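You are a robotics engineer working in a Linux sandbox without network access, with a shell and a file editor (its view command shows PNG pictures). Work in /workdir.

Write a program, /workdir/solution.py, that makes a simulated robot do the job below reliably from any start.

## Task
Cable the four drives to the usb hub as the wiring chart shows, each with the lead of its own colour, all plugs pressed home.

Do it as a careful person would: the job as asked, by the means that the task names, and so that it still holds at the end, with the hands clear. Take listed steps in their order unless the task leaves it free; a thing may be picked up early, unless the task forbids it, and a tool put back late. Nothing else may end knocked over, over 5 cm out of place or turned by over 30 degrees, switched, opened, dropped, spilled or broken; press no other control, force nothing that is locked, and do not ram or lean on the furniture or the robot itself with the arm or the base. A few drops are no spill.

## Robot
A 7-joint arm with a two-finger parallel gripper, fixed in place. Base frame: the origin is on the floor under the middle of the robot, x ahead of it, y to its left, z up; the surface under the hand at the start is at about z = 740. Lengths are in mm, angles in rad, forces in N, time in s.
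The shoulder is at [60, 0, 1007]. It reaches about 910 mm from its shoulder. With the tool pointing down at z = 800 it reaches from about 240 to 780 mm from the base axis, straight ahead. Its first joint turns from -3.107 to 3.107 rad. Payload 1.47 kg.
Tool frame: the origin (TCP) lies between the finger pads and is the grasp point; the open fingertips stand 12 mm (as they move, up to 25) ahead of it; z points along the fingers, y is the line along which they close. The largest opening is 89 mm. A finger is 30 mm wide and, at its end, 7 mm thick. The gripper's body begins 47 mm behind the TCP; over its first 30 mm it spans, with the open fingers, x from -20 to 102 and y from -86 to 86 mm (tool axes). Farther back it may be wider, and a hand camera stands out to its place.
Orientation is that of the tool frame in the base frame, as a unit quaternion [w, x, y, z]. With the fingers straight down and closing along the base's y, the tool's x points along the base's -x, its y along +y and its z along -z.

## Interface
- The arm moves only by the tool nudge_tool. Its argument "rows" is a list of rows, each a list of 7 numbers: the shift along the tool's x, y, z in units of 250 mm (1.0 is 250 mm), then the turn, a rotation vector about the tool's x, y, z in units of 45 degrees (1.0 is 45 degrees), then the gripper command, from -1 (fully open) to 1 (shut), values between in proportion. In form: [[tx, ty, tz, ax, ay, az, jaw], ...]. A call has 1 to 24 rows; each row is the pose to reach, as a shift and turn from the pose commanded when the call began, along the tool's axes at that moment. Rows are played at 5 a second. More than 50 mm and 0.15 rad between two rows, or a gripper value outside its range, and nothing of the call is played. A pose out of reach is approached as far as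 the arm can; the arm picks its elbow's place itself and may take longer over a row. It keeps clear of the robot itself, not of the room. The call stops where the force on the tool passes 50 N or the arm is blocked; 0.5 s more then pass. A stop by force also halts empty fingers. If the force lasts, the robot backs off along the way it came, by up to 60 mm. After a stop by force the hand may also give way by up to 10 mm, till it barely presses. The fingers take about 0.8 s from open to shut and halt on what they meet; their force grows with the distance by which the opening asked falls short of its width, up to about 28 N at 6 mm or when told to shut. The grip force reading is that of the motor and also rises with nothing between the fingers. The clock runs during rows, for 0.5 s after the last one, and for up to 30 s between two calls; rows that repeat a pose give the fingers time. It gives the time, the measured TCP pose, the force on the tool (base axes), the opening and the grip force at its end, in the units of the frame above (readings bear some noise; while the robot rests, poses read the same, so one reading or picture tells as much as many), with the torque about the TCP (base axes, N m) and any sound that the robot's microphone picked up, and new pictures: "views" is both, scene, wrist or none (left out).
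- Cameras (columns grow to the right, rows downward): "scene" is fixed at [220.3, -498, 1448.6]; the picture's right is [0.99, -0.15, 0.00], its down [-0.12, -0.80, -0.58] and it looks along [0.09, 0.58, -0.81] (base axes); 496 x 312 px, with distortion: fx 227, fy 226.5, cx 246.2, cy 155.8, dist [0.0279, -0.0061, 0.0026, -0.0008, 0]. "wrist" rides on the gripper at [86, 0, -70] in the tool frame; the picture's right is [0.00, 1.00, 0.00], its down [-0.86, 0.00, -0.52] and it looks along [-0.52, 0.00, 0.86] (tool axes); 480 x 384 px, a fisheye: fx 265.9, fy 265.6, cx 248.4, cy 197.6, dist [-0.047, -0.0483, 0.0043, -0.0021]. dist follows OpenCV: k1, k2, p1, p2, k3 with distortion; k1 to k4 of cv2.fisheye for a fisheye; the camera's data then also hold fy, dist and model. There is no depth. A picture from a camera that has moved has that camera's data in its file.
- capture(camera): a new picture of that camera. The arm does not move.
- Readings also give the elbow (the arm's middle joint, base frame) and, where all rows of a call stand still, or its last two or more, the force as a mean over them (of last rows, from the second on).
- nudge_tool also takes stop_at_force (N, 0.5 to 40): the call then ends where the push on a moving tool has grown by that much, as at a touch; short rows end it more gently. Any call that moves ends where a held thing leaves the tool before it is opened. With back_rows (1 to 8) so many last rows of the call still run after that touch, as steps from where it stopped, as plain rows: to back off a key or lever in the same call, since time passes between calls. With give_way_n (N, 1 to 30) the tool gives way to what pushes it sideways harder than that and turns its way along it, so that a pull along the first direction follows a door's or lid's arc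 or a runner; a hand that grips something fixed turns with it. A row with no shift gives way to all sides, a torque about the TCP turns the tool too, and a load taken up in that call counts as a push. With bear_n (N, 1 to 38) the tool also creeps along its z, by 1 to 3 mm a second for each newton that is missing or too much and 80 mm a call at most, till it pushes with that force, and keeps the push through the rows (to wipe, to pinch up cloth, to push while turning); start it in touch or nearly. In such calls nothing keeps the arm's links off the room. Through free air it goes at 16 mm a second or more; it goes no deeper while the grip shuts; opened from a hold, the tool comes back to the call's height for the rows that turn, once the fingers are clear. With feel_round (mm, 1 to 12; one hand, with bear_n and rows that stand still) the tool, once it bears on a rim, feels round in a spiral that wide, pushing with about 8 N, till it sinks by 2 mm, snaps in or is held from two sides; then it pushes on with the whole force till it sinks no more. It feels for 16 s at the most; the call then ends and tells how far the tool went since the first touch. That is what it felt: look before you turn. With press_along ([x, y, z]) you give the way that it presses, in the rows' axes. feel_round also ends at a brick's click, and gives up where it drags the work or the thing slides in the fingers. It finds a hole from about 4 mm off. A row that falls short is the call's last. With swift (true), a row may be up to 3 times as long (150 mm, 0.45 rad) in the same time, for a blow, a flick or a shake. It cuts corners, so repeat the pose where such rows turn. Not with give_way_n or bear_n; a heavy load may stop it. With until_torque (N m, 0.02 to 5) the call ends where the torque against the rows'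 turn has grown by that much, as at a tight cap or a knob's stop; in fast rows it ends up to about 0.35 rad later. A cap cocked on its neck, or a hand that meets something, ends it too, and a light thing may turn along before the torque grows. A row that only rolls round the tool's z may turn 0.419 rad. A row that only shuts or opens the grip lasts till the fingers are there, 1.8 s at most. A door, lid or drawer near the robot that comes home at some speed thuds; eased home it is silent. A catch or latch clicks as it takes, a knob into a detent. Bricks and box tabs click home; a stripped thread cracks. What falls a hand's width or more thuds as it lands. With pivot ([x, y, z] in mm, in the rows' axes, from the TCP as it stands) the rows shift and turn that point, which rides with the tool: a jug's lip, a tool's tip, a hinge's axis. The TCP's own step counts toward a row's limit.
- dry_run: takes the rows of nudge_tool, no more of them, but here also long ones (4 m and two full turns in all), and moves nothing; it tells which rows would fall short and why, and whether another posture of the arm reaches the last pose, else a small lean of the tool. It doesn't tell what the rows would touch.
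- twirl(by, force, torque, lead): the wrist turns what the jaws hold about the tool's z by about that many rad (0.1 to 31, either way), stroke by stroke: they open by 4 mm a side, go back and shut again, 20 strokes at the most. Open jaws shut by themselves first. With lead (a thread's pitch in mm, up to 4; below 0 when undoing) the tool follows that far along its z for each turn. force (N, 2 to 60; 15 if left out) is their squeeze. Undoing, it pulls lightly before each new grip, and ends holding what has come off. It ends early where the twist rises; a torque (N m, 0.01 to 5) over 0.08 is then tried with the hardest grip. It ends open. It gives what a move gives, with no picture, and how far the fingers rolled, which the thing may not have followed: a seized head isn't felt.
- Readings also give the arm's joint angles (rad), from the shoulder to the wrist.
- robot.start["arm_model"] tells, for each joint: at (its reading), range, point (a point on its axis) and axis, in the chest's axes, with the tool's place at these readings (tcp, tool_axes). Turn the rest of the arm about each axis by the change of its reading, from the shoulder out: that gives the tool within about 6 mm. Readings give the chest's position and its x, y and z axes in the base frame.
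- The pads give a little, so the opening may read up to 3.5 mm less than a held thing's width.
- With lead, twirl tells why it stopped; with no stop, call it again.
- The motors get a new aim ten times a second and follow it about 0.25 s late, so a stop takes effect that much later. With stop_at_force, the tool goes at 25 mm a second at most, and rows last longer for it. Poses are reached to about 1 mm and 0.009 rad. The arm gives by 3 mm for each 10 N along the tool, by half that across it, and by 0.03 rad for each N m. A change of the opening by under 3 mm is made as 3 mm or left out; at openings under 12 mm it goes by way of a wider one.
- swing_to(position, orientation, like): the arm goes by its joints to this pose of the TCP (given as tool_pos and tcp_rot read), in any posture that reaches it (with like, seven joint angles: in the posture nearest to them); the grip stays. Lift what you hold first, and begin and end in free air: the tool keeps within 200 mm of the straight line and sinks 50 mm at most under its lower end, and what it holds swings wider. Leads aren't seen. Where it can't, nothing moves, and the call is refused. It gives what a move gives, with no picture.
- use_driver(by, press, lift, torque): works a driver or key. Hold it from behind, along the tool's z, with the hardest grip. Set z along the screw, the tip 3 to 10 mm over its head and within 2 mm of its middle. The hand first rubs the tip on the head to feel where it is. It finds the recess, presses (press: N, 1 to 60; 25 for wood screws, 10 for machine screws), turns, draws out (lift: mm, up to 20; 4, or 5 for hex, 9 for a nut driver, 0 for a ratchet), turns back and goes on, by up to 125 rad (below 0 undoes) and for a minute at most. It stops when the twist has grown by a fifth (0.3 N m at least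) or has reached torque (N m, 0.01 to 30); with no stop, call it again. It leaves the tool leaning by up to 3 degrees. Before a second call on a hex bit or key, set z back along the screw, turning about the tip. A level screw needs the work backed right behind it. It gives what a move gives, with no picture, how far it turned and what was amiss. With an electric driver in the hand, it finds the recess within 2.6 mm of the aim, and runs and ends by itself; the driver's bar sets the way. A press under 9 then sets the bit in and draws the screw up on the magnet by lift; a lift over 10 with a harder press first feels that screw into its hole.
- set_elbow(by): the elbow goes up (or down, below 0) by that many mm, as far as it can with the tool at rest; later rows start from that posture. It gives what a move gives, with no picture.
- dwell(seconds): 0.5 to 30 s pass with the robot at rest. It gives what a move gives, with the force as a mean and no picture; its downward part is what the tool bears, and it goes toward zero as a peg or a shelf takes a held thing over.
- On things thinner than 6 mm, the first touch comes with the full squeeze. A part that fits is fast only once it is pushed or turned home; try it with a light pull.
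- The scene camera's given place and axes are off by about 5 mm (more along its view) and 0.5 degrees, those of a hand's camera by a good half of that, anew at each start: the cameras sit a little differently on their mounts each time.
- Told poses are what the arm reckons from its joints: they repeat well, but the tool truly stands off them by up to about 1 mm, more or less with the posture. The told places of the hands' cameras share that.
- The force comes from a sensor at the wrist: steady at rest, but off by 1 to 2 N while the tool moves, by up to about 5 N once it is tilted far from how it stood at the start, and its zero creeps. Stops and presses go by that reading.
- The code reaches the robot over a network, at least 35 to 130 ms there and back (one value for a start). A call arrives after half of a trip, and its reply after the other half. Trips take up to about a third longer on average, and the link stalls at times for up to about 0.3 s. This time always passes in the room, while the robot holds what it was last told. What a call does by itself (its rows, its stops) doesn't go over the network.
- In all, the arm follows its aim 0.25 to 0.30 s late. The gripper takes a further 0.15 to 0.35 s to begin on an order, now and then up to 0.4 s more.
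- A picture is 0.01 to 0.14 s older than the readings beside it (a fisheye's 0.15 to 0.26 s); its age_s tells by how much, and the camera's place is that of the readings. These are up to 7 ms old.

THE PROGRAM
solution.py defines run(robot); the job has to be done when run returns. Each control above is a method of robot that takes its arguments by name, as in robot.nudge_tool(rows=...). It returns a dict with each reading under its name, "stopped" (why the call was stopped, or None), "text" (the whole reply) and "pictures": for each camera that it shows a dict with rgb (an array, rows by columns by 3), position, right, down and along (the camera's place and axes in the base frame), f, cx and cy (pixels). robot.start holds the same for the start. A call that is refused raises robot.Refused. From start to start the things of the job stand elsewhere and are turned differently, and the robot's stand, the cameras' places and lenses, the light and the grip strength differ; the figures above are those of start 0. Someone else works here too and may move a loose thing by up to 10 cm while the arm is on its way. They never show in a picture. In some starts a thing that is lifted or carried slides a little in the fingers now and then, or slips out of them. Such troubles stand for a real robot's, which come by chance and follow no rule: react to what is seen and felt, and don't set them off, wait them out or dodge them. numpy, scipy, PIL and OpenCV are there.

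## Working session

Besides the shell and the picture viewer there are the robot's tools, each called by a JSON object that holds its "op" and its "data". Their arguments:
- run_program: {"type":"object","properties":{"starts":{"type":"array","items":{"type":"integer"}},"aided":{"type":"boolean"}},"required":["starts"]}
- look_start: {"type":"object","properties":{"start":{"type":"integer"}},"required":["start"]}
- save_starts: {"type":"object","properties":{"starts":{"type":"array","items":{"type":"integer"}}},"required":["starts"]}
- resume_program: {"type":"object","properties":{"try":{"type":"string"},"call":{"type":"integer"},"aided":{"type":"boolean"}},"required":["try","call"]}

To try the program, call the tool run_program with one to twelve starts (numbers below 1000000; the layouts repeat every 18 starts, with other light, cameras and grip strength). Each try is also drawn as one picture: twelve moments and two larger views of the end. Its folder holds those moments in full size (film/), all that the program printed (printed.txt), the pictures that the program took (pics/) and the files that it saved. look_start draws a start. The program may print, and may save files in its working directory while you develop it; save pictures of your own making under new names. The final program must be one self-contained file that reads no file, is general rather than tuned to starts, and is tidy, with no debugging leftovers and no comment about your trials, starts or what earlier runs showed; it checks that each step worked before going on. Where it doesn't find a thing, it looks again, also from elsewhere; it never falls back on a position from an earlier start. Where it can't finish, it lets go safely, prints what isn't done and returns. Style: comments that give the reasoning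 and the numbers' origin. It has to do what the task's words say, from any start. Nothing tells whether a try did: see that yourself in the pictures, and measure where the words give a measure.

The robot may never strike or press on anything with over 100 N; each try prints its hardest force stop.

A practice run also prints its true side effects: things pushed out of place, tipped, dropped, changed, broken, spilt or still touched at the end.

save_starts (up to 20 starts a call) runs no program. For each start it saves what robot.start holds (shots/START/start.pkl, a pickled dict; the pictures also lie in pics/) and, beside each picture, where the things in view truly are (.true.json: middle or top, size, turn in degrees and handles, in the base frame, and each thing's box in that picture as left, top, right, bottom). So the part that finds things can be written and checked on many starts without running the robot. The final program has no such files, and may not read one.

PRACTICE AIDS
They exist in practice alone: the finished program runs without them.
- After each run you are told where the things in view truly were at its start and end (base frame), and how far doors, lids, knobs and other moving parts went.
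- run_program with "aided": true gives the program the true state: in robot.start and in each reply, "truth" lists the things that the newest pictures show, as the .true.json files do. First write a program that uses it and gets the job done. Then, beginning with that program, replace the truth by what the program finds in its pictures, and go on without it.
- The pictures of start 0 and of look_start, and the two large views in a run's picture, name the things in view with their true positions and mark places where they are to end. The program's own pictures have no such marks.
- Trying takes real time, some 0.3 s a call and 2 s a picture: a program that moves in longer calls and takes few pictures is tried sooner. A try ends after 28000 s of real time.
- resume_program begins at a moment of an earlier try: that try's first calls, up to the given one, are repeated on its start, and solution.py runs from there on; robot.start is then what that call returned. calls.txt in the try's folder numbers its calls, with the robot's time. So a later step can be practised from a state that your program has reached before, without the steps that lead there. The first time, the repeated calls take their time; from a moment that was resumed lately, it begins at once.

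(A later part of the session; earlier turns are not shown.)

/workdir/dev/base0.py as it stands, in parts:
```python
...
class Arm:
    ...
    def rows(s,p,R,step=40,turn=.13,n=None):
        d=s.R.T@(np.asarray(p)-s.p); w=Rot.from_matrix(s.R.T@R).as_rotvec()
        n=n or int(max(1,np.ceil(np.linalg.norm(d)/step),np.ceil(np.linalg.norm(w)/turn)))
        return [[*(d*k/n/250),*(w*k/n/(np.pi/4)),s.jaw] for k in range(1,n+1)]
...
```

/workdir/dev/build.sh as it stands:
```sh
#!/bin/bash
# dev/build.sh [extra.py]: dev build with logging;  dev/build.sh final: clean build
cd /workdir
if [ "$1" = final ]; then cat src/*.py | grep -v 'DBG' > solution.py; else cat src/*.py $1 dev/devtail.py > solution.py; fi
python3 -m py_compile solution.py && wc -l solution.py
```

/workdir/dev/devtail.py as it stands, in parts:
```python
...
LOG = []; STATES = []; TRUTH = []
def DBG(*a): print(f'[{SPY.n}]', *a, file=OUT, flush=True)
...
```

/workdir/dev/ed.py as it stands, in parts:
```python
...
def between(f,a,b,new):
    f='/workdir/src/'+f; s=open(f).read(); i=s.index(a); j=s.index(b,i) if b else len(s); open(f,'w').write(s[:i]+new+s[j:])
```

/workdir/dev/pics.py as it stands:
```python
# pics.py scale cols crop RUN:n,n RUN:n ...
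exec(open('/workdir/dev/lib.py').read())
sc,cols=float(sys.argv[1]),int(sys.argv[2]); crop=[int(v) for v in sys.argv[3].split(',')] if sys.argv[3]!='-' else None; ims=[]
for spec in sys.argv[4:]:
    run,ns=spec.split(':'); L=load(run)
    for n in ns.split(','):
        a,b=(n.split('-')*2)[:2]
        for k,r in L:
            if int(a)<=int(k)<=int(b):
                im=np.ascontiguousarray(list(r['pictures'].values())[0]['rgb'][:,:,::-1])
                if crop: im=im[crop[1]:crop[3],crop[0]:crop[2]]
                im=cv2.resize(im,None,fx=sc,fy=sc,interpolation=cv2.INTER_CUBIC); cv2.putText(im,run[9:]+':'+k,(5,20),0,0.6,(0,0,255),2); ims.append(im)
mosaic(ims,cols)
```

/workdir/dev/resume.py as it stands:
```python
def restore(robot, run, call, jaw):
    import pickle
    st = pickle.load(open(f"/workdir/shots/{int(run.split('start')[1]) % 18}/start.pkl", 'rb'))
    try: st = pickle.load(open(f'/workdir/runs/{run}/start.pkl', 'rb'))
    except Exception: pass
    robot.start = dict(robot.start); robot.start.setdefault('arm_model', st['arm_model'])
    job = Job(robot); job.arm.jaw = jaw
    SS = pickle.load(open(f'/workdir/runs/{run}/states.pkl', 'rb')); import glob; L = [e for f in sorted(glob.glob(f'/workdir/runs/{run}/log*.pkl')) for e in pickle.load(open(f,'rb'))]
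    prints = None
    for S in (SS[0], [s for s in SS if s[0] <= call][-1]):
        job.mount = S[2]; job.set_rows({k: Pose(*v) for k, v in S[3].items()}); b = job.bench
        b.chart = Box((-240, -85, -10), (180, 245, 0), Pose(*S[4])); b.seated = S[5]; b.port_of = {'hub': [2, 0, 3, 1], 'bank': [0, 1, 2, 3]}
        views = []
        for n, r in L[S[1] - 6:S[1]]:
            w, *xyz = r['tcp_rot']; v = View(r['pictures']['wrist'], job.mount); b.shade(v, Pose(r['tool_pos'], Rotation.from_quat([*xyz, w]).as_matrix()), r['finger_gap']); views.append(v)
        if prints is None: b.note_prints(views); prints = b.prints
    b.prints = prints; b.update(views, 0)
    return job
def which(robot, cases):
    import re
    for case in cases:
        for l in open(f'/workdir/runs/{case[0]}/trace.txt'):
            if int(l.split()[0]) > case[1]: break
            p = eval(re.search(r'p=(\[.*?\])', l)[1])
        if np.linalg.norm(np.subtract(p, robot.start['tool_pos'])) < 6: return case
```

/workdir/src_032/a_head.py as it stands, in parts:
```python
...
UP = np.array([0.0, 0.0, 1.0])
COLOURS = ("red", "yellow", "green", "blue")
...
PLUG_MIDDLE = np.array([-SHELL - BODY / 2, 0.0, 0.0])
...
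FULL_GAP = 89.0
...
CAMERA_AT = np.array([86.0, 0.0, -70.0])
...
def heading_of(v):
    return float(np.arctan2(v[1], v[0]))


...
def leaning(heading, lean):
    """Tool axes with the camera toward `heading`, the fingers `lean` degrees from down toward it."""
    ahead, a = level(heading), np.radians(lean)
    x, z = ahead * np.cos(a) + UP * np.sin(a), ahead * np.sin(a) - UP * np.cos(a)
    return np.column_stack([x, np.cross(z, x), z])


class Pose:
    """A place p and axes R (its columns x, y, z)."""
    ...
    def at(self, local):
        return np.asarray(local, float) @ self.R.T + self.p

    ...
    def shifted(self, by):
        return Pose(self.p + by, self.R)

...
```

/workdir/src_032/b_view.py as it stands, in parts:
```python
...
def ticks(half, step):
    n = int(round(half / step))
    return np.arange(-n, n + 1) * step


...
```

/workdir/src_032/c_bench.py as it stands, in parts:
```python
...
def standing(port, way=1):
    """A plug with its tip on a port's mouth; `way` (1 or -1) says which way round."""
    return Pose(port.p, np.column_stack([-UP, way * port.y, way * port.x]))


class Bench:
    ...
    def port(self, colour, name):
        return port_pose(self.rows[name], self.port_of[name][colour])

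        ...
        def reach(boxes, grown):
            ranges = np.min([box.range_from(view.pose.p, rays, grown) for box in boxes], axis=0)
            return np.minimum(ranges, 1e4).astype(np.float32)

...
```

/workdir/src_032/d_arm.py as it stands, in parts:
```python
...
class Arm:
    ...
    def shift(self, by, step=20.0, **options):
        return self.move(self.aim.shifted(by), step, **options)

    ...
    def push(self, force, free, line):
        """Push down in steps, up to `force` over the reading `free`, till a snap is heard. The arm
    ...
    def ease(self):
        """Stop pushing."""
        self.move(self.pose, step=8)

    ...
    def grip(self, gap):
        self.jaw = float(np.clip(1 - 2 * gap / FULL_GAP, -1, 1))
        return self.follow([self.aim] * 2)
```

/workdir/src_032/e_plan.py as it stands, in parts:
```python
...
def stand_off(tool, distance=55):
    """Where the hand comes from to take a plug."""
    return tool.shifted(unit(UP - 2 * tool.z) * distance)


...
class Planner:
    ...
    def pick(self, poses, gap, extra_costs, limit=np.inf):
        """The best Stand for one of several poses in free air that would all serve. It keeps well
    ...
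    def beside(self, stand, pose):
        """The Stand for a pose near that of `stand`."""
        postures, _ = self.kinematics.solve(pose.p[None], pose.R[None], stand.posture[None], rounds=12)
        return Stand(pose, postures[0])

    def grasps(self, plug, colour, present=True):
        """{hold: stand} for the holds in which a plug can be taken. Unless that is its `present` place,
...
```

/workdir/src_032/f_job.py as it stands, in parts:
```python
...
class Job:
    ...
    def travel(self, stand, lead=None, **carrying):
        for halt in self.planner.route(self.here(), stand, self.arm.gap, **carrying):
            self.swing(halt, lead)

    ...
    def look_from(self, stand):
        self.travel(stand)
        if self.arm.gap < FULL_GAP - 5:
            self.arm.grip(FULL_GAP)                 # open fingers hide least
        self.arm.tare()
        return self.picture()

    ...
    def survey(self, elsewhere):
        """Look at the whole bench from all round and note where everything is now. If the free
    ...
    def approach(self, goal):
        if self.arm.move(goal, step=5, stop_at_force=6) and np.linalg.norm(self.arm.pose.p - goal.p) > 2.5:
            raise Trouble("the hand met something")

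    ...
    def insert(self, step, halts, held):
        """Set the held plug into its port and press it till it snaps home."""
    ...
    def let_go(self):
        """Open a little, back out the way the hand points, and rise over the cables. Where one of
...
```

```bash
cd /workdir && ls runs/032_start109; sed -n '/^1002 /,/^1030 /p' runs/032_start109/trace.txt | cut -c1-200; grep -n -i "green usb plug" -r runs/032_start109/*.txt | cut -c1-400 | head
```

```text
calls.txt
dbg.txt
film
film.png
log_00.pkl
log_01.pkl
log_02.pkl
log_03.pkl
pics
printed.txt
solution.py
start.pkl
states.pkl
trace.txt
1002 nudge t=1627.2 p=[362.3, 537.3, 873.4] F=[1.1, -0.1, 0.2] T=[0.04, 0.05, 0.06] gap=9.2 q=[1.7, 0.4, -0.7, 2.2, -0.4, -0.1, -2.4]  
1003 nudge t=1629.0 p=[348.3, 522.5, 873.8] F=[2.1, 0.5, 0.3] T=[0.02, 0.07, 0.07] gap=9.2 q=[1.8, 0.4, -0.8, 2.3, -0.4, -0.1, -2.4]  
1004 nudge t=1629.9 p=[348.4, 522.6, 873.7] F=[1.9, 0.5, 0.2] T=[0.03, 0.06, 0.05] gap=9.2 q=[1.8, 0.4, -0.8, 2.3, -0.4, -0.1, -2.4]  
1005 nudge t=1630.7 p=[347.8, 522.0, 873.9] F=[1.8, 0.4, 0.3] T=[0.02, 0.05, 0.05] gap=9.2 q=[1.8, 0.4, -0.8, 2.3, -0.4, -0.1, -2.4]  
1006 nudge t=1631.5 p=[346.9, 523.1, 874.0] F=[1.9, 0.2, 0.2] T=[0.05, 0.04, 0.07] gap=9.2 q=[1.8, 0.4, -0.8, 2.3, -0.4, -0.1, -2.4]  
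1007 nudge t=1633.5 p=[347.5, 522.6, 869.0] F=[1.7, 0.2, 0.9] T=[0.03, 0.02, 0.04] gap=9.2 q=[1.8, 0.4, -0.8, 2.3, -0.4, -0.1, -2.4]  stopped in row 7: the force on the tool changed by as much as was 
1008 nudge t=1634.7 p=[348.0, 523.0, 867.9] F=[1.7, 0.1, 4.3] T=[0.05, -0.01, 0.05] gap=9.2 q=[1.8, 0.4, -0.8, 2.3, -0.4, -0.1, -2.4]  
1009 nudge t=1635.9 p=[347.9, 523.1, 867.1] F=[0.4, -2.5, 8.9] T=[0.03, -0.02, 0.03] gap=8.8 q=[1.8, 0.4, -0.8, 2.3, -0.4, -0.1, -2.4]  
1010 nudge t=1636.9 p=[347.8, 523.0, 866.7] F=[-0.7, -4.3, 12.0] T=[0.02, -0.04, 0.02] gap=8.8 q=[1.8, 0.4, -0.8, 2.3, -0.4, -0.1, -2.4]  
1011 nudge t=1638.1 p=[347.7, 522.7, 864.5] F=[-0.2, -4.0, 16.0] T=[0.05, -0.05, 0.03] gap=8.8 q=[1.8, 0.4, -0.8, 2.3, -0.4, -0.1, -2.3]  
1012 nudge t=1639.3 p=[347.8, 522.6, 863.7] F=[-1.8, -6.9, 21.3] T=[0.07, -0.08, 0.02] gap=8.8 q=[1.8, 0.4, -0.8, 2.3, -0.4, -0.2, -2.3]  
1013 nudge t=1640.5 p=[347.9, 522.6, 861.2] F=[-2.0, -6.0, 22.6] T=[0.0, 0.09, 0.04] gap=8.8 q=[1.8, 0.4, -0.8, 2.3, -0.4, -0.2, -2.3] snap 
1014 nudge t=1641.5 p=[348.1, 522.5, 861.6] F=[1.9, 0.6, 1.1] T=[-0.05, 0.14, 0.05] gap=8.8 q=[1.8, 0.4, -0.8, 2.3, -0.4, -0.2, -2.3]  
1015 nudge t=1643.2 p=[347.6, 522.6, 860.9] F=[1.5, 0.5, 0.7] T=[0.02, 0.06, 0.06] gap=22.0 q=[1.8, 0.4, -0.8, 2.3, -0.4, -0.2, -2.3]  
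1016 nudge t=1646.8 p=[315.3, 489.7, 913.6] F=[1.3, 0.2, -0.7] T=[0.06, 0.07, 0.06] gap=22.0 q=[2.3, 0.3, -1.3, 2.4, -0.5, -0.0, -2.3]  
1017 nudge t=1647.6 p=[315.7, 489.7, 913.6] F=[1.3, 0.1, -0.5] T=[0.06, 0.08, 0.07] gap=22.0 q=[2.3, 0.3, -1.3, 2.4, -0.5, -0.0, -2.3]  
1018 nudge t=1650.7 p=[314.8, 489.6, 974.8] F=[0.9, -0.2, -0.5] T=[0.05, 0.06, 0.06] gap=22.0 q=[3.0, 0.1, -1.9, 2.4, -0.4, 0.1, -2.4]  
1019 swing t=1652.3 p=[303.4, 483.6, 980.1] F=[1.0, 0.1, -0.7] T=[0.01, 0.09, 0.04] gap=22.0 q=[2.3, -0.1, -1.2, 2.2, -0.6, 0.5, -2.0]  
1020 swing t=1653.7 p=[291.2, 477.8, 985.1] F=[1.1, 0.0, -1.0] T=[0.04, 0.09, 0.05] gap=22.0 q=[2.4, -0.2, -1.2, 2.2, -0.6, 0.6, -1.5]  
1021 swing t=1655.3 p=[267.8, 465.1, 996.1] F=[1.0, 0.2, -0.3] T=[-0.02, 0.11, 0.03] gap=22.0 q=[2.1, -0.3, -0.9, 2.3, -0.5, 0.6, -0.8]  
1022 swing t=1657.0 p=[245.0, 452.4, 1006.6] F=[0.9, 0.2, -0.4] T=[-0.02, 0.08, 0.03] gap=22.0 q=[1.7, -0.3, -0.4, 2.4, -0.5, 0.6, 0.0]  
1023 swing t=1658.7 p=[222.1, 439.8, 1017.0] F=[1.1, 0.1, -0.1] T=[-0.03, 0.13, 0.04] gap=22.0 q=[1.1, -0.3, 0.2, 2.4, -0.3, 0.6, 0.8]  
1024 nudge t=1660.9 p=[221.8, 440.0, 1017.0] F=[1.2, -0.1, -0.7] T=[0.03, 0.11, 0.06] gap=88.8 q=[1.1, -0.3, 0.2, 2.4, -0.3, 0.6, 0.8]  
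1026 swing t=1663.0 p=[152.7, 525.4, 977.7] F=[1.1, -0.1, -1.1] T=[0.05, 0.08, 0.04] gap=88.8 q=[1.4, -0.0, 0.1, 2.2, -0.5, 0.6, 1.0]  
1027 swing t=1664.3 p=[82.5, 611.5, 936.7] F=[1.2, -0.2, -0.9] T=[0.06, 0.11, 0.06] gap=88.8 q=[1.7, 0.3, -0.1, 1.9, -0.6, 0.7, 1.3]  
1029 swing t=1666.5 p=[162.0, 646.9, 943.7] F=[1.1, 0.3, -0.9] T=[-0.03, 0.1, 0.01] gap=88.8 q=[1.6, 0.5, -0.1, 1.6, -0.4, 0.9, 1.0]  
1030 swing t=1667.8 p=[241.7, 683.5, 950.7] F=[1.1, 0.3, -0.9] T=[-0.04, 0.13, 0.01] gap=88.8 q=[1.4, 0.7, -0.0, 1.2, -0.1, 1.1, 0.6]  
```

```bash
cd /workdir && tail -3 runs/032_start109/calls.txt; tail -3 runs/032_start112/calls.txt; tail -3 runs/032_start121/calls.txt; cat runs/032_start109/printed.txt | cut -c1-300 | tail; python3 - <<'E'
import sys; sys.path.insert(0,'dev')
from ed import *
between('f_job.py','    def inspect(self, plug, colour, views):','        if not near:\n            return plug','''    def side_views(self, middle, headings, leeway):
        """Low pictures of a place, each from within `leeway` of one of the headings. They are taken
        through the open fingers, 50 degrees off the tool's axis."""
        changes = list(itertools.product(ticks(leeway, leeway / 2), (0, -10, -20), (0, -10, 8), (0, 40, 80)))
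        views = []
        for heading in headings:
            poses = []
            for turned, steeper, wider, farther in changes:
                R = leaning(heading + turned, wider - steeper - 15)
                poses.append(Pose(middle - leaning(heading + turned, -65 - steeper)[:, 2] * (200 + farther) - R @ CAMERA_AT, R))
            try:
                views.append(self.look_from(self.planner.pick(poses, FULL_GAP, np.abs(changes) @ [1, 0.06, 0.01, 0.01], 3)))
            except Trouble as trouble:
                DBG('TROUBLE inspect', trouble)
                print(f"A view was left out: {trouble}.")
        return views

    def inspect(self, plug, colour, views):
        """The pose of a plug that its arched cable may have tilted and rolled. Only views from its sides show that well."""
        middle = plug.at(PLUG_MIDDLE)
        near = self.side_views(middle, heading_of(plug.x) + np.array([np.pi, -np.pi]) / 2, 0.8)
''')
E
sed -i "s/b.seated = S\[5\]; b.port_of = {'hub': \[2, 0, 3, 1\], 'bank': \[0, 1, 2, 3\]}/b.seated = set(S[5]); b.port_of = S[6]/" dev/resume.py
cat dev/resume.py > dev/x3.py; cat >> dev/x3.py <<'E'

def truths(robot, tag):
    T = robot.capture(camera='scene').get('truth') or []; LOG.pop()
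    T += robot.capture(camera='wrist').get('truth') or []
    print(tag, sorted({(t['name'][0], t['centre'][2], t['tilt']) for t in T if 'usb plug' in t['name']}))
def run(robot):
    case = which(robot, [('032_start109', 1014, 1.0), ('032_start112', 2079, -1.0), ('032_start121', 1501, -1.0)])
    job = restore(robot, *case); b = job.bench
    truths(robot, 'start')
    if case[2] > 0:
        b.seated.add((2, 'bank')); job.arm.grip(22); truths(robot, 'opened'); job.let_go(); truths(robot, 'gone'); job.survey(False)
    truths(robot, 'surveyed')
    for side in (1, -1):
        for name, row in b.rows.items():
            V = job.side_views(row.at([side * 21, 0, 15]), heading_of(side * row.x) + np.array([-1.0, -0.5, 0.5, 1.0]) * (1 if name == 'hub' else -1), 0.2)
            DBG('VIEWS', side, name, len(V))
    truths(robot, 'end')
E
dev/build.sh dev/x3.py
```

```text
1039 1679.7 s nudge_tool
1040 1680.5 s nudge_tool
1041 1681.3 s nudge_tool
2083 3851.3 s swing_to
2084 3853.6 s swing_to
2085 3853.6 s capture
1503 2555.9 s nudge_tool
1504 2556.7 s nudge_tool
1505 2557.5 s nudge_tool
Trying again: the yellow plug was not where it had been seen.
Trying again: the green plug slipped: the fingers are 4 mm apart.
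Trying again: the fingers are 2 mm apart, not 6 mm as on a plug.
All eight plugs are home.
real 3172 cpu 120
2099 solution.py
```

```bash
cd /workdir && sed -i "s/2079/2084/; s/1501/1505/" dev/x3.py && dev/build.sh dev/x3.py
```

```text
2099 solution.py
```

{"op": "resume_program", "data": {"try": "032_start109", "call": 1014, "aided": true}}

```text
start 109: the program ran to its end; ended at 1778 s after 100 calls; force stops 1, the hardest at 50 N; side effects: none; picture: runs/033_start109/film.png
truly, at the start (base frame, mm): red usb lead middle [414.0, 427.0, 743.0]; red usb plug middle [297.0, 325.0, 744.0], turned -44.0 degrees; red usb plug middle [513.0, 546.0, 744.0], turned -44.0 degrees; yellow usb lead middle [169.0, 659.0, 743.0]; yellow usb plug middle [62.0, 546.0, 744.0], turned -48.0 degrees; yellow usb plug middle [293.0, 752.0, 744.0], turned -48.0 degrees; green usb lead middle [234.0, 591.0, 743.0]; green usb plug middle [162.0, 458.0, 744.0], turned -33.0 degrees; green usb plug middle [331.0, 717.0, 744.0], turned -33.0 degrees; blue usb lead middle [487.0, 380.0, 743.0]; blue usb plug middle [362.0, 288.0, 744.0], turned -49.0 degrees; blue usb plug middle [596.0, 491.0, 744.0], turned -49.0 degrees; door lever middle [-307.0, 644.0, 1021.0], turned to -0.0 degrees (shut 0.0, open 40.0); door middle [-511.0, 440.0, 999.0], turned to 0.0 degrees (shut 0.0, open 100.0)
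truly, at the end (base frame, mm): red usb lead middle [331.0, 509.0, 839.0]; red usb plug middle [279.0, 466.0, 801.0], turned -137.0 degrees; red usb plug middle [312.0, 575.0, 776.0], turned -37.0 degrees; yellow usb lead middle [279.0, 581.0, 841.0]; yellow usb plug middle [222.0, 528.0, 801.0], turned -135.0 degrees; yellow usb plug middle [334.0, 568.0, 844.0], turned -135.0 degrees; green usb lead middle [174.0, 648.0, 749.0]; green usb plug middle [71.0, 663.0, 752.0], turned -93.0 degrees; green usb plug middle [176.0, 534.0, 745.0], turned 145.0 degrees; blue usb lead middle [318.0, 522.0, 825.0]; blue usb plug middle [392.0, 508.0, 843.0], turned 46.0 degrees; blue usb plug middle [250.0, 497.0, 801.0], turned 42.0 degrees; drive bank middle [370.0, 575.0, 785.0], turned -45.0 degrees; wiring chart middle [475.0, 806.0, 873.0], turned -47.0 degrees; usb hub middle [267.0, 484.0, 764.0], turned -47.0 degrees; power pack middle [580.0, 368.0, 753.0], turned 49.0 degrees
truly, parts that move: door lever turns from 0 (shut) to 40 (open) degrees: -0 at the start, -0 to -0 on the way, -0 at the end; door turns from 0 (shut) to 100 (open) degrees: 0 at the start, 0 to 0 on the way, 0 at the end; brown card box left front ear turns from 90 (shut) to 0 (open) degrees: -0 at the start, -0 to -0 on the way, -0 at the end; brown card box left back ear turns from 90 (shut) to 0 (open) degrees: 0 at the start, 0 to 0 on the way, 0 at the end; brown card box left side turns from 90 (shut) to 0 (open) degrees: 0 at the start, 0 to 0 on the way, 0 at the end; brown card box wall top turns from 90 (shut) to 0 (open) degrees: -0 at the start, -0 to -0 on the way, -0 at the end; brown card box inner wall turns from 90 (shut) to 0 (open) degrees: 0 at the start, 0 to 0 on the way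, 0 at the end; brown card box left lid wing turns from 90 (shut) to 0 (open) degrees: 0 at the start, 0 to 0 on the way, 0 at the end
start [('b', 801.0, 3), ('b', 843.0, 1), ('g', 745.0, 90), ('g', 752.0, 58), ('r', 775.0, 25), ('r', 801.0, 1), ('y', 801.0, 1), ('y', 844.0, 4)]
opened [('b', 801.0, 3), ('b', 843.0, 1), ('g', 745.0, 90), ('g', 752.0, 58), ('r', 776.0, 20), ('r', 801.0, 0), ('y', 801.0, 1), ('y', 844.0, 4)]
gone [('b', 801.0, 3), ('b', 843.0, 1), ('g', 745.0, 90), ('g', 752.0, 58), ('r', 776.0, 10), ('r', 801.0, 0), ('y', 801.0, 1), ('y', 844.0, 4)]
surveyed [('b', 801.0, 3), ('b', 843.0, 1), ('g', 745.0, 90), ('g', 752.0, 58), ('y', 801.0, 1), ('y', 844.0, 4)]
end [('b', 801.0, 3), ('b', 843.0, 1), ('g', 745.0, 90), ('g', 752.0, 58), ('r', 776.0, 10), ('r', 801.0, 0), ('y', 801.0, 1), ('y', 844.0, 4)]
real 109 cpu 16
```

```bash
cd /workdir; cat runs/033_start109/dbg.txt | cut -c1-150 | head -50; python3 dev/pics.py 1 4 - 033_start109:30-99
```

```text
[31] SURVEY t 1681.3 hub [267.3 484.6 788.4] -46.7 bank [370.3 574.8 830.4] ['bb', 'bh', 'gh', 'rb', 'rh', 'yb', 'yh']
[31]     g [-98. -26.   4.] h-76 err[-0.7  1.5 -0.1] tdip0 dip-0 roll0 | [-265.  -12.   12.] h-133 err[ 0.  -0.7  0.2] tdip32 dip26 roll-0
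[31]   route [[198.0, 11.0, 172.0], [-5.0, -90.0, 121.0]] [ 0 17] 4 [1217.]
[36]   route [[-43.0, -89.0, 215.0], [-160.0, -75.0, 78.0]] [ 0 16] 17 [133.]
[42]   inspected 2 0.79 err[0.1 1.7 0.3] tdip0 dip0 roll-3 
[44]   route [[-159.0, -59.0, 119.0], [56.0, -66.0, 139.0]] [ 0 19] 26 [109.]
[51]   route [[112.0, -3.0, 101.0], [131.0, 13.0, 100.0]] [ 9 12] 20 [50.]
[55]   route [[168.0, 51.0, 171.0], [113.0, 140.0, 168.0]] [ 4 20] 6 [186.]
[59] VIEWS 1 hub 4
[59]   route [[90.0, 133.0, 227.0], [111.0, 132.0, 209.0]] [ 9 13] 19 [83.]
[63]   route [[71.0, 179.0, 140.0], [105.0, 152.0, 140.0]] [ 0 20] 17 [46.]
[72] VIEWS 1 bank 4
[72]   route [[30.0, 52.0, 184.0], [-79.0, 116.0, 173.0]] [ 8 20] 24 [73.]
[78]   route [[-99.0, 125.0, 170.0], [-76.0, 31.0, 170.0]] [ 0 20] 18 [70.]
[81]   elbow [ 1.1  0.7  0.4  1.3 -0.4  1.5 -0.3] [ 1.3  0.6 -0.   1.3 -0.1  1.4 -0.5]
[84]   route [[-74.0, 24.0, 138.0], [-115.0, -26.0, 150.0]] [ 0 18] 19 [58.]
[90] VIEWS -1 hub 4
[98] VIEWS -1 bank 4
```

View /workdir/v/m.png

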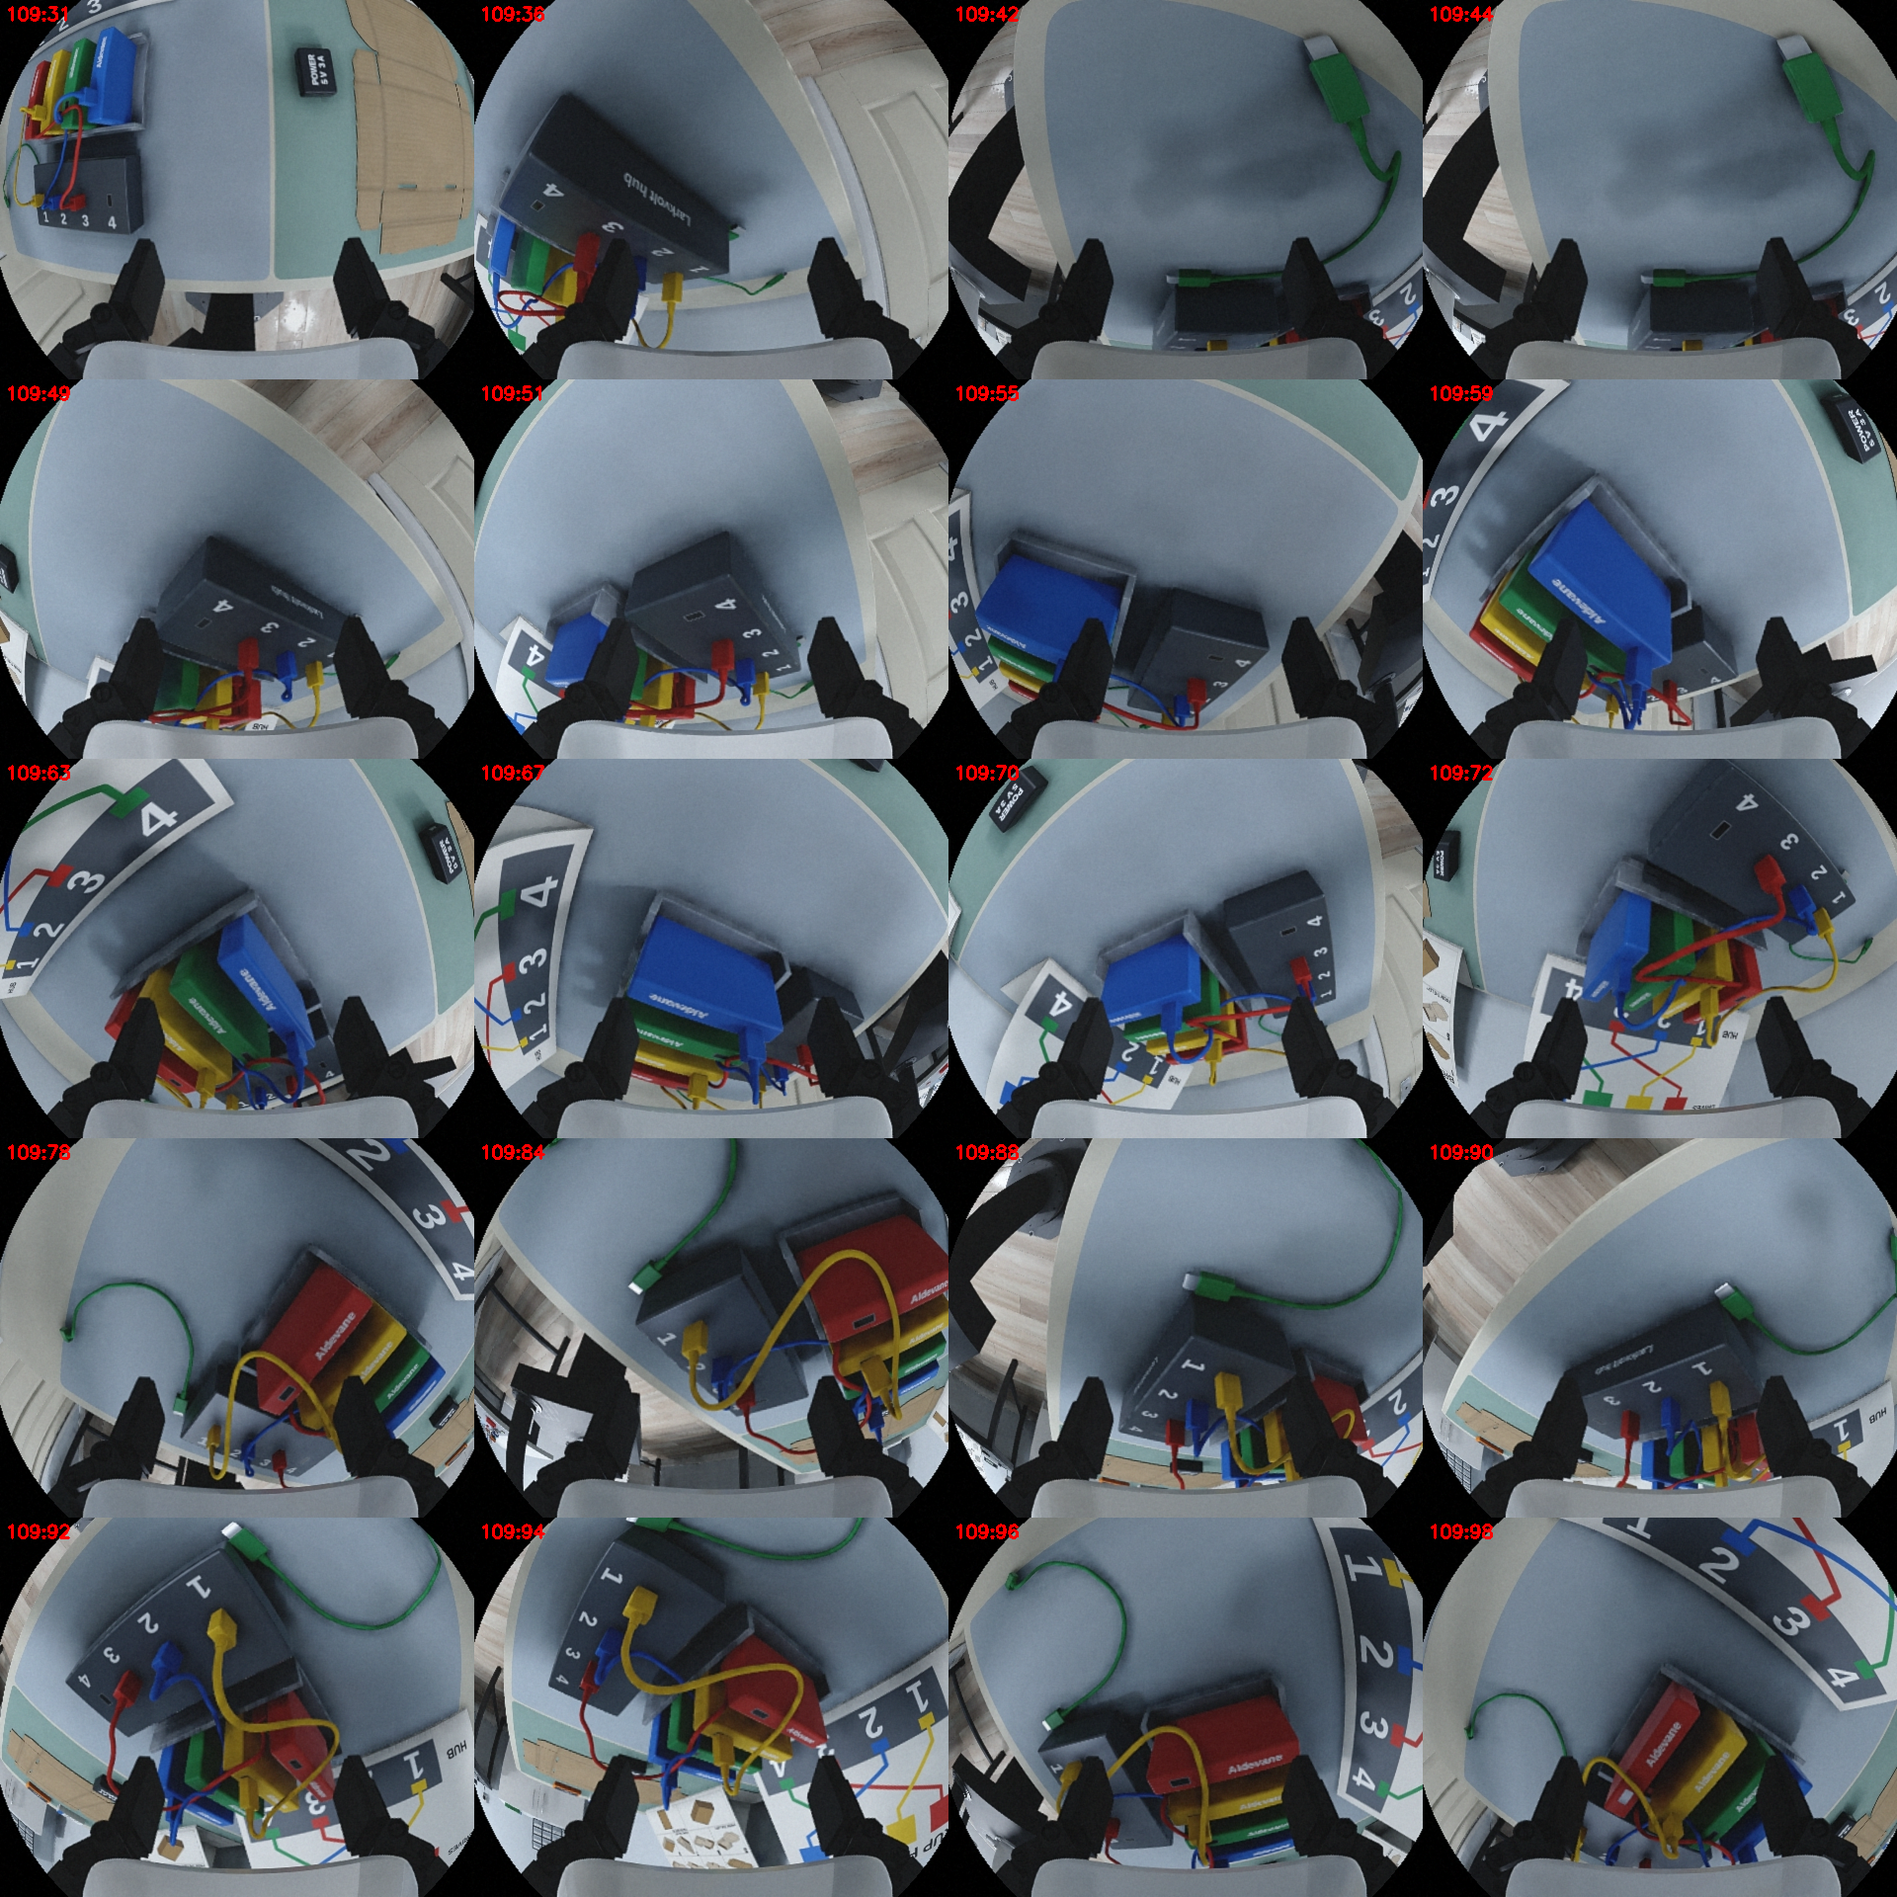

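```bash
cd /workdir && cat dev/resume.py > dev/x3.py; cat >> dev/x3.py <<'E'

def truths(robot, tag):
    T = robot.capture(camera='scene').get('truth') or []; LOG.pop()
    T += robot.capture(camera='wrist').get('truth') or []
    print(tag, SPY.n, sorted({(t['name'][0], t['centre'][2], t['tilt']) for t in T if 'usb plug' in t['name'] and t['centre'][2] > 790 or t['name'] in ('usb hub', 'drive bank')}))
def grab(job, colour, name, neck, rise=0):
    b, P, arm = job.bench, job.planner, job.arm
    plug = standing(b.port(colour, name)).shifted(UP * (rise - 9))
    G = {h: s for h, s in P.grasps(plug, colour).items() if h.by_neck == neck}
    print('grasps', COLOURS[colour], name, sorted((round(h.cost + s.cost, 1), h.name) for h, s in G.items())[:6])
    hold = min(G, key=lambda h: h.cost + G[h].cost); stand = G[hold]
    arm.grip(hold.opening); job.travel(P.beside(stand, stand_off(stand.pose))); job.approach(stand.pose); arm.reach(stand.pose); arm.grip(0)
    print(' gap', arm.gap, arm.force)
def run(robot):
    job = restore(robot, '032_start109', 1014, 1.0); b = job.bench; arm = job.arm
    b.seated -= {(2, 'hub'), (0, 'bank')}
    job.let_go(); job.inspect = lambda p, c, v: p; job.survey(False)
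    truths(robot, 'surveyed')
    for colour, name, goal in ((3, 'bank', 2.0), (1, 'bank', 3.5), (0, 'hub', 2.5)):
        try:
            grab(job, colour, name, False); z = arm.pose.p[2]; f = arm.force
            for k in range(30):
                arm.shift(UP * 1.0); print('   ', round(arm.pose.p[2] - z, 1), (arm.force - f), SPY.last.get('heard'), end=';')
                if arm.pose.p[2] - z > goal + 0.3: break
            print(); truths(robot, 'pulled'); arm.ease(); truths(robot, 'eased')
        except Trouble as t: print('trouble', t)
        job.let_go(); truths(robot, 'gone')
    for side in (1, -1):
        for name, row in b.rows.items():
            V = job.side_views(row.at([-side * 21, 0, 15]), heading_of(side * row.x) + np.array([-0.5, 0.5, 1.0]) * side, 0.2)
            DBG('VIEWS', side, name, len(V))
    truths(robot, 'viewed')
    job.survey(False)
    for colour, name, goal in ((3, 'bank', 2.0), (1, 'bank', 3.5), (0, 'hub', 2.5), (3, 'hub', 0)):
        try:
            grab(job, colour, name, True, goal); z = arm.pose.p[2]; f = arm.force; line = arm.pose.p
            for F in (10, 20, 30, 42):
                arm.snapped = False; ok = arm.push(F, f, line); print('   ', F, ok, round(arm.pose.p[2] - z, 1), (arm.force - f), arm.snapped)
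            truths(robot, 'pushed'); arm.ease()
        except Trouble as t: print('trouble', t)
        job.let_go(); truths(robot, 'gone')
E
dev/build.sh dev/x3.py
```

```text
2123 solution.py
```

{"op": "resume_program", "data": {"try": "032_start109", "call": 1014, "aided": true}}

```text
start 109: the program ran to its end; ended at 2046 s after 277 calls; force stops 0; side effects: none; picture: runs/034_start109/film.png
truly, at the start (base frame, mm): red usb lead middle [414.0, 427.0, 743.0]; red usb plug middle [297.0, 325.0, 744.0], turned -44.0 degrees; red usb plug middle [513.0, 546.0, 744.0], turned -44.0 degrees; yellow usb lead middle [169.0, 659.0, 743.0]; yellow usb plug middle [62.0, 546.0, 744.0], turned -48.0 degrees; yellow usb plug middle [293.0, 752.0, 744.0], turned -48.0 degrees; green usb lead middle [234.0, 591.0, 743.0]; green usb plug middle [162.0, 458.0, 744.0], turned -33.0 degrees; green usb plug middle [331.0, 717.0, 744.0], turned -33.0 degrees; blue usb lead middle [487.0, 380.0, 743.0]; blue usb plug middle [362.0, 288.0, 744.0], turned -49.0 degrees; blue usb plug middle [596.0, 491.0, 744.0], turned -49.0 degrees; door lever middle [-307.0, 644.0, 1021.0], turned to -0.0 degrees (shut 0.0, open 40.0); door middle [-511.0, 440.0, 999.0], turned to 0.0 degrees (shut 0.0, open 100.0)
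truly, at the end (base frame, mm): red usb lead middle [330.0, 511.0, 839.0]; red usb plug middle [279.0, 467.0, 801.0], turned -137.0 degrees; yellow usb lead middle [302.0, 569.0, 844.0]; yellow usb plug middle [222.0, 528.0, 801.0], turned -135.0 degrees; yellow usb plug middle [359.0, 553.0, 835.0], turned -116.0 degrees; green usb lead middle [174.0, 648.0, 749.0]; green usb plug middle [71.0, 663.0, 752.0], turned -93.0 degrees; green usb plug middle [176.0, 534.0, 745.0], turned 145.0 degrees; blue usb lead middle [318.0, 522.0, 825.0]; blue usb plug middle [392.0, 508.0, 843.0], turned 45.0 degrees; blue usb plug middle [250.0, 497.0, 801.0], turned 45.0 degrees; usb hub middle [268.0, 485.0, 764.0], turned -46.0 degrees; drive bank middle [370.0, 575.0, 785.0], turned -45.0 degrees; wiring chart middle [475.0, 806.0, 873.0], turned -47.0 degrees
truly, parts that move: door lever turns from 0 (shut) to 40 (open) degrees: -0 at the start, -0 to -0 on the way, -0 at the end; door turns from 0 (shut) to 100 (open) degrees: 0 at the start, 0 to 0 on the way, 0 at the end; brown card box left back ear turns from 90 (shut) to 0 (open) degrees: 0 at the start, 0 to 0 on the way, 0 at the end; brown card box left side turns from 90 (shut) to 0 (open) degrees: 0 at the start, 0 to 0 on the way, 0 at the end; brown card box left front ear turns from 90 (shut) to 0 (open) degrees: -0 at the start, -0 to -0 on the way, -0 at the end
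('r', 802.0, 1), ('u', 764.0, 0), ('y', 801.0, 1), ('y', 836.0, 66)]
viewed 159 [('b', 801.0, 3), ('b', 848.0, 3), ('d', 785.0, 0), ('r', 802.0, 1), ('u', 764.0, 0), ('y', 836.0, 66)]
grasps blue bank [(0.9, 'N68/8a0'), (1.0, 'N15/12a0'), (1.0, 'N58/4a0'), (1.0, 'N58/8a0'), (1.2, 'N22/15a0'), (1.2, 'N52/4a0')]
 gap 6.0 [1.  1.1 0.9]
    10 True -0.1 [-1.5 -2.4  9.2] False
    20 True -4.9 [-1.2 -4.3 19. ] False
    30 True -5.3 [-2.8 -8.5 30.2] False
    42 True -5.6 [-1.8 -7.5 40.7] False
pushed 196 [('b', 801.0, 3), ('b', 843.0, 2), ('d', 785.0, 0), ('r', 802.0, 1), ('u', 764.0, 0), ('y', 801.0, 1), ('y', 836.0, 66)]
gone 203 [('b', 801.0, 3), ('b', 843.0, 1), ('d', 785.0, 0), ('r', 802.0, 1), ('u', 764.0, 0), ('y', 801.0, 1), ('y', 836.0, 66)]
grasps yellow bank [(0.8, 'N60/24a0'), (0.9, 'N45/21a0'), (1.2, 'N38/20a0'), (1.6, 'N30/18a0'), (1.7, 'N60/24a1'), (1.8, 'N68/8a2')]
 gap 0.0 [ 0.3 -0.1 -0.3]
    10 False -16.2 [0.  0.3 0.1] False
    20 False -16.2 [0.  0.3 0.1] False
    30 False -16.2 [0.  0.3 0.1] False
    42 False -16.2 [0.  0.3 0.1] False
pushed 216 [('b', 801.0, 3), ('b', 843.0, 1), ('d', 785.0, 0), ('r', 802.0, 1), ('u', 764.0, 0), ('y', 801.0, 1), ('y', 836.0, 66)]
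gone 223 [('b', 801.0, 3), ('b', 843.0, 1), ('d', 785.0, 0), ('r', 802.0, 1), ('u', 764.0, 0), ('y', 801.0, 1), ('y', 836.0, 66)]
grasps red hub [(0.9, 'N68/8a2'), (1.0, 'N58/4a2'), (1.0, 'N58/8a2'), (1.1, 'N52/4a2'), (1.2, 'N48/8a2'), (1.6, 'N45/4a2')]
 gap 6.0 [ 0.1 -0.6 -0. ]
    10 True -0.1 [-0.7 -2.2 10.2] False
    20 True -0.9 [-1.  -2.4 20.7] False
    30 True -3.2 [-1.4 -3.3 29. ] False
    42 True -3.3 [-3.9 -6.  42.3] False
pushed 243 [('b', 801.0, 3), ('b', 843.0, 1), ('d', 785.0, 0), ('r', 801.0, 3), ('u', 764.0, 0), ('y', 801.0, 1), ('y', 835.0, 65)]
gone 250 [('b', 801.0, 3), ('b', 843.0, 1), ('d', 785.0, 0), ('r', 801.0, 3), ('u', 764.0, 0), ('y', 801.0, 1), ('y', 835.0, 65)]
grasps blue hub [(0.7, 'N45/21a0'), (0.7, 'N60/24a2'), (0.8, 'N45/21a2'), (0.9, 'N60/24a0'), (0.9, 'N68/8a0'), (1.1, 'N38/20a2')]
 gap 6.9 [-0.2 -0.6 -0.4]
    10 True 0.1 [-0.5 -0.9 10.3] False
    20 False -0.7 [-1.7 -1.3 20.6] False
    30 True -2.0 [-2.2 -1.9 29.9] False
    42 True -2.3 [-3.8 -3.3 43.8] False
pushed 270 [('b', 801.0, 0), ('b', 843.0, 1), ('d', 785.0, 0), ('r', 801.0, 2), ('u', 764.0, 0), ('y', 801.0, 1), ('y', 835.0, 65)]
gone 277 [('b', 801.0, 0), ('b', 843.0, 1), ('d', 785.0, 0), ('r', 801.0, 1), ('u', 764.0, 0), ('y', 801.0, 1), ('y', 835.0, 65)]
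real 396 cpu 26
```

```bash
cd /workdir && head -30 runs/034_start109/printed.txt | sed -E 's/ +/ /g; s/ None//g' | cut -c1-900; grep VIEWS runs/034_start109/dbg.txt; python3 dev/pics.py 2 3 90,150,400,360 034_start109:120-157
```

```text
surveyed 26 [('b', 801.0, 3), ('b', 843.0, 1), ('d', 785.0, 0), ('r', 801.0, 0), ('u', 764.0, 0), ('y', 801.0, 1), ('y', 844.0, 4)]
grasps blue bank [(3.6, 'B30/4a0'), (3.6, 'B40/4a0'), (5.6, 'B15/4a0'), (7.0, 'B30/4b0'), (7.2, 'B50/4a0'), (7.8, 'B15/4b0')]
 gap 16.0 [-1.1 -2.2 0.3]
 0.0 [ 0.1 0.9 -2.4]; 0.1 [ 0.9 1.1 -5.8]; 0.2 [ 1.1 0.9 -9.7]; 0.3 [ 1.4 0.3 -13.9]; 1.9 [ 1.2 -1.1 -13.8]; 4.3 [ 1. -1.7 -10.4];
pulled 41 [('b', 801.0, 3), ('b', 847.0, 1), ('b', 848.0, 1), ('d', 785.0, 0), ('r', 801.0, 1), ('u', 764.0, 0), ('y', 801.0, 1), ('y', 844.0, 4)]
eased 44 [('b', 801.0, 3), ('b', 848.0, 1), ('d', 785.0, 0), ('r', 801.0, 1), ('u', 764.0, 0), ('y', 801.0, 1), ('y', 844.0, 4)]
gone 50 [('b', 801.0, 3), ('b', 848.0, 2), ('d', 785.0, 0), ('r', 801.0, 1), ('u', 764.0, 0), ('y', 801.0, 1), ('y', 844.0, 4)]
grasps yellow bank [(7.1, 'B50/4a0'), (7.5, 'B40/4a0'), (8.4, 'B50/7a1'), (9.0, 'B30/4a0'), (9.2, 'B30/7b1'), (11.3, 'B40/7b1')]
 gap 16.0 [-1.8 -1.3 5.3]
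 0.0 [ 0.1 -0. -1.1]; 0.0 [ 0.1 1. -2.4]; 0.0 [-0.1 2.4 -4.5]; 0.0 [ 0.2 3.3 -5.8]; 0.0 [ 0.8 4.1 -7.3]; 0.0 [ 1.2 4.8 -9.1]; 0.1 [ 1.2 5.6 -10.5]; 0.2 [ 1.3 7.3 -11.9]; 0.5 [ 1.9 7. -13.1]; 1.7 [ 1.8 7.4 -14. ]; 1.9 [ 2.1 7.1 -14.8]; 2.2 [ 2.6 7.4 -14.8]; 3.1 [ 1.6 5.7 -14.8]; 11.2 [ 0.9 0.1 -5.2] pop;
pulled 73 [('b', 801.0, 3), ('b', 848.0, 3), ('d', 785.0, 0), ('r', 801.0, 2), ('u', 764.0, 0), ('y', 801.0, 1), ('y', 855.0, 2)]
eased 76 [('b', 801.0, 3), ('b', 848.0, 3), ('d', 785.0, 0), ('r', 801.0, 2), ('u', 764.0, 0), ('y', 801.0, 1), ('y', 855.0, 2)]
gone 82 [('b', 801.0, 3), ('b', 848.0, 3), ('d', 785.0, 0), ('r', 801.0, 2), ('u', 764.0, 0), ('y', 801.0, 1), ('y', 837.0, 74)]
grasps red hub [(3.8, 'B30/4a0'), (4.0, 'B50/4a2'), (4.7, 'B40/4a0'), (5.3, 'B50/7a1'), (5.8, 'B40/4a2'), (5.8, 'B40/7a1')]
 gap 16.0 [-0.5 -2.1 0.1]
 0.1 [ 0.9 -0.9 -2.7]; 0.2 [ 0.9 0.4 -7. ]; 0.4 [ 0.4 -0.5 -10.3]; 1.5 [ -0.6 -1.5 -10. ]; 2.3 [ -0.3 -0.5 -10.4]; 3.5 [ -0.6 1. -11.2];
pulled 99 [('b', 803.0, 3), ('b', 848.0, 3), ('d', 785.0, 0), ('r', 805.0, 1), ('u', 766.0, 2), ('u', 767.0, 2), ('y', 802.0, 2), ('y', 836.0, 66)]
eased 102 [('b', 848.0, 3), ('d', 785.0, 0), ('r', 802.0, 1), ('u', 764.0, 0), ('y', 836.0, 66)]
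gone 108 [('b', 801.0, 3), ('b', 848.0, 3), ('d', 785.0, 0), ('r', 802.0, 1), ('u', 764.0, 0), ('y', 801.0, 1), ('y', 836.0, 66)]
viewed 159 [('b', 801.0, 3), ('b', 848.0, 3), ('d', 785.0, 0), ('r', 802.0, 1), ('u', 764.0, 0), ('y', 836.0, 66)]
grasps blue bank [(0.9, 'N68/8a0'), (1.0, 'N15/12a0'), (1.0, 'N58/4a0'), (1.0, 'N58/8a0'), (1.2, 'N22/15a0'), (1.2, 'N52/4a0')]
 gap 6.0 [1. 1.1 0.9]
 10 True -0.1 [-1.5 -2.4 9.2] False
 20 True -4.9 [-1.2 -4.3 19. ] False
 30 True -5.3 [-2.8 -8.5 30.2] False
 42 True -5.6 [-1.8 -7.5 40.7] False
pushed 196 [('b', 801.0, 3), ('b', 843.0, 2), ('d', 785.0, 0), ('r', 802.0, 1), ('u', 764.0, 0), ('y', 801.0, 1), ('y', 836.0, 66)]
gone 203 [('b', 801.0, 3), ('b', 843.0, 1), ('d', 785.0, 0), ('r', 802.0, 1), ('u', 764.0, 0), ('y', 801.0, 1), ('y', 836.0, 66)]
grasps yellow bank [(0.8, 'N60/24a0'), (0.9, 'N45/21a0'), (1.2, 'N38/20a0'), (1.6, 'N30/18a0'), (1.7, 'N60/24a1'), (1.8, 'N68/8a2')]
 gap 0.0 [ 0.3 -0.1 -0.3]
[123] VIEWS 1 hub 3
[134] VIEWS 1 bank 3
[150] VIEWS -1 hub 3
[157] VIEWS -1 bank 3
```

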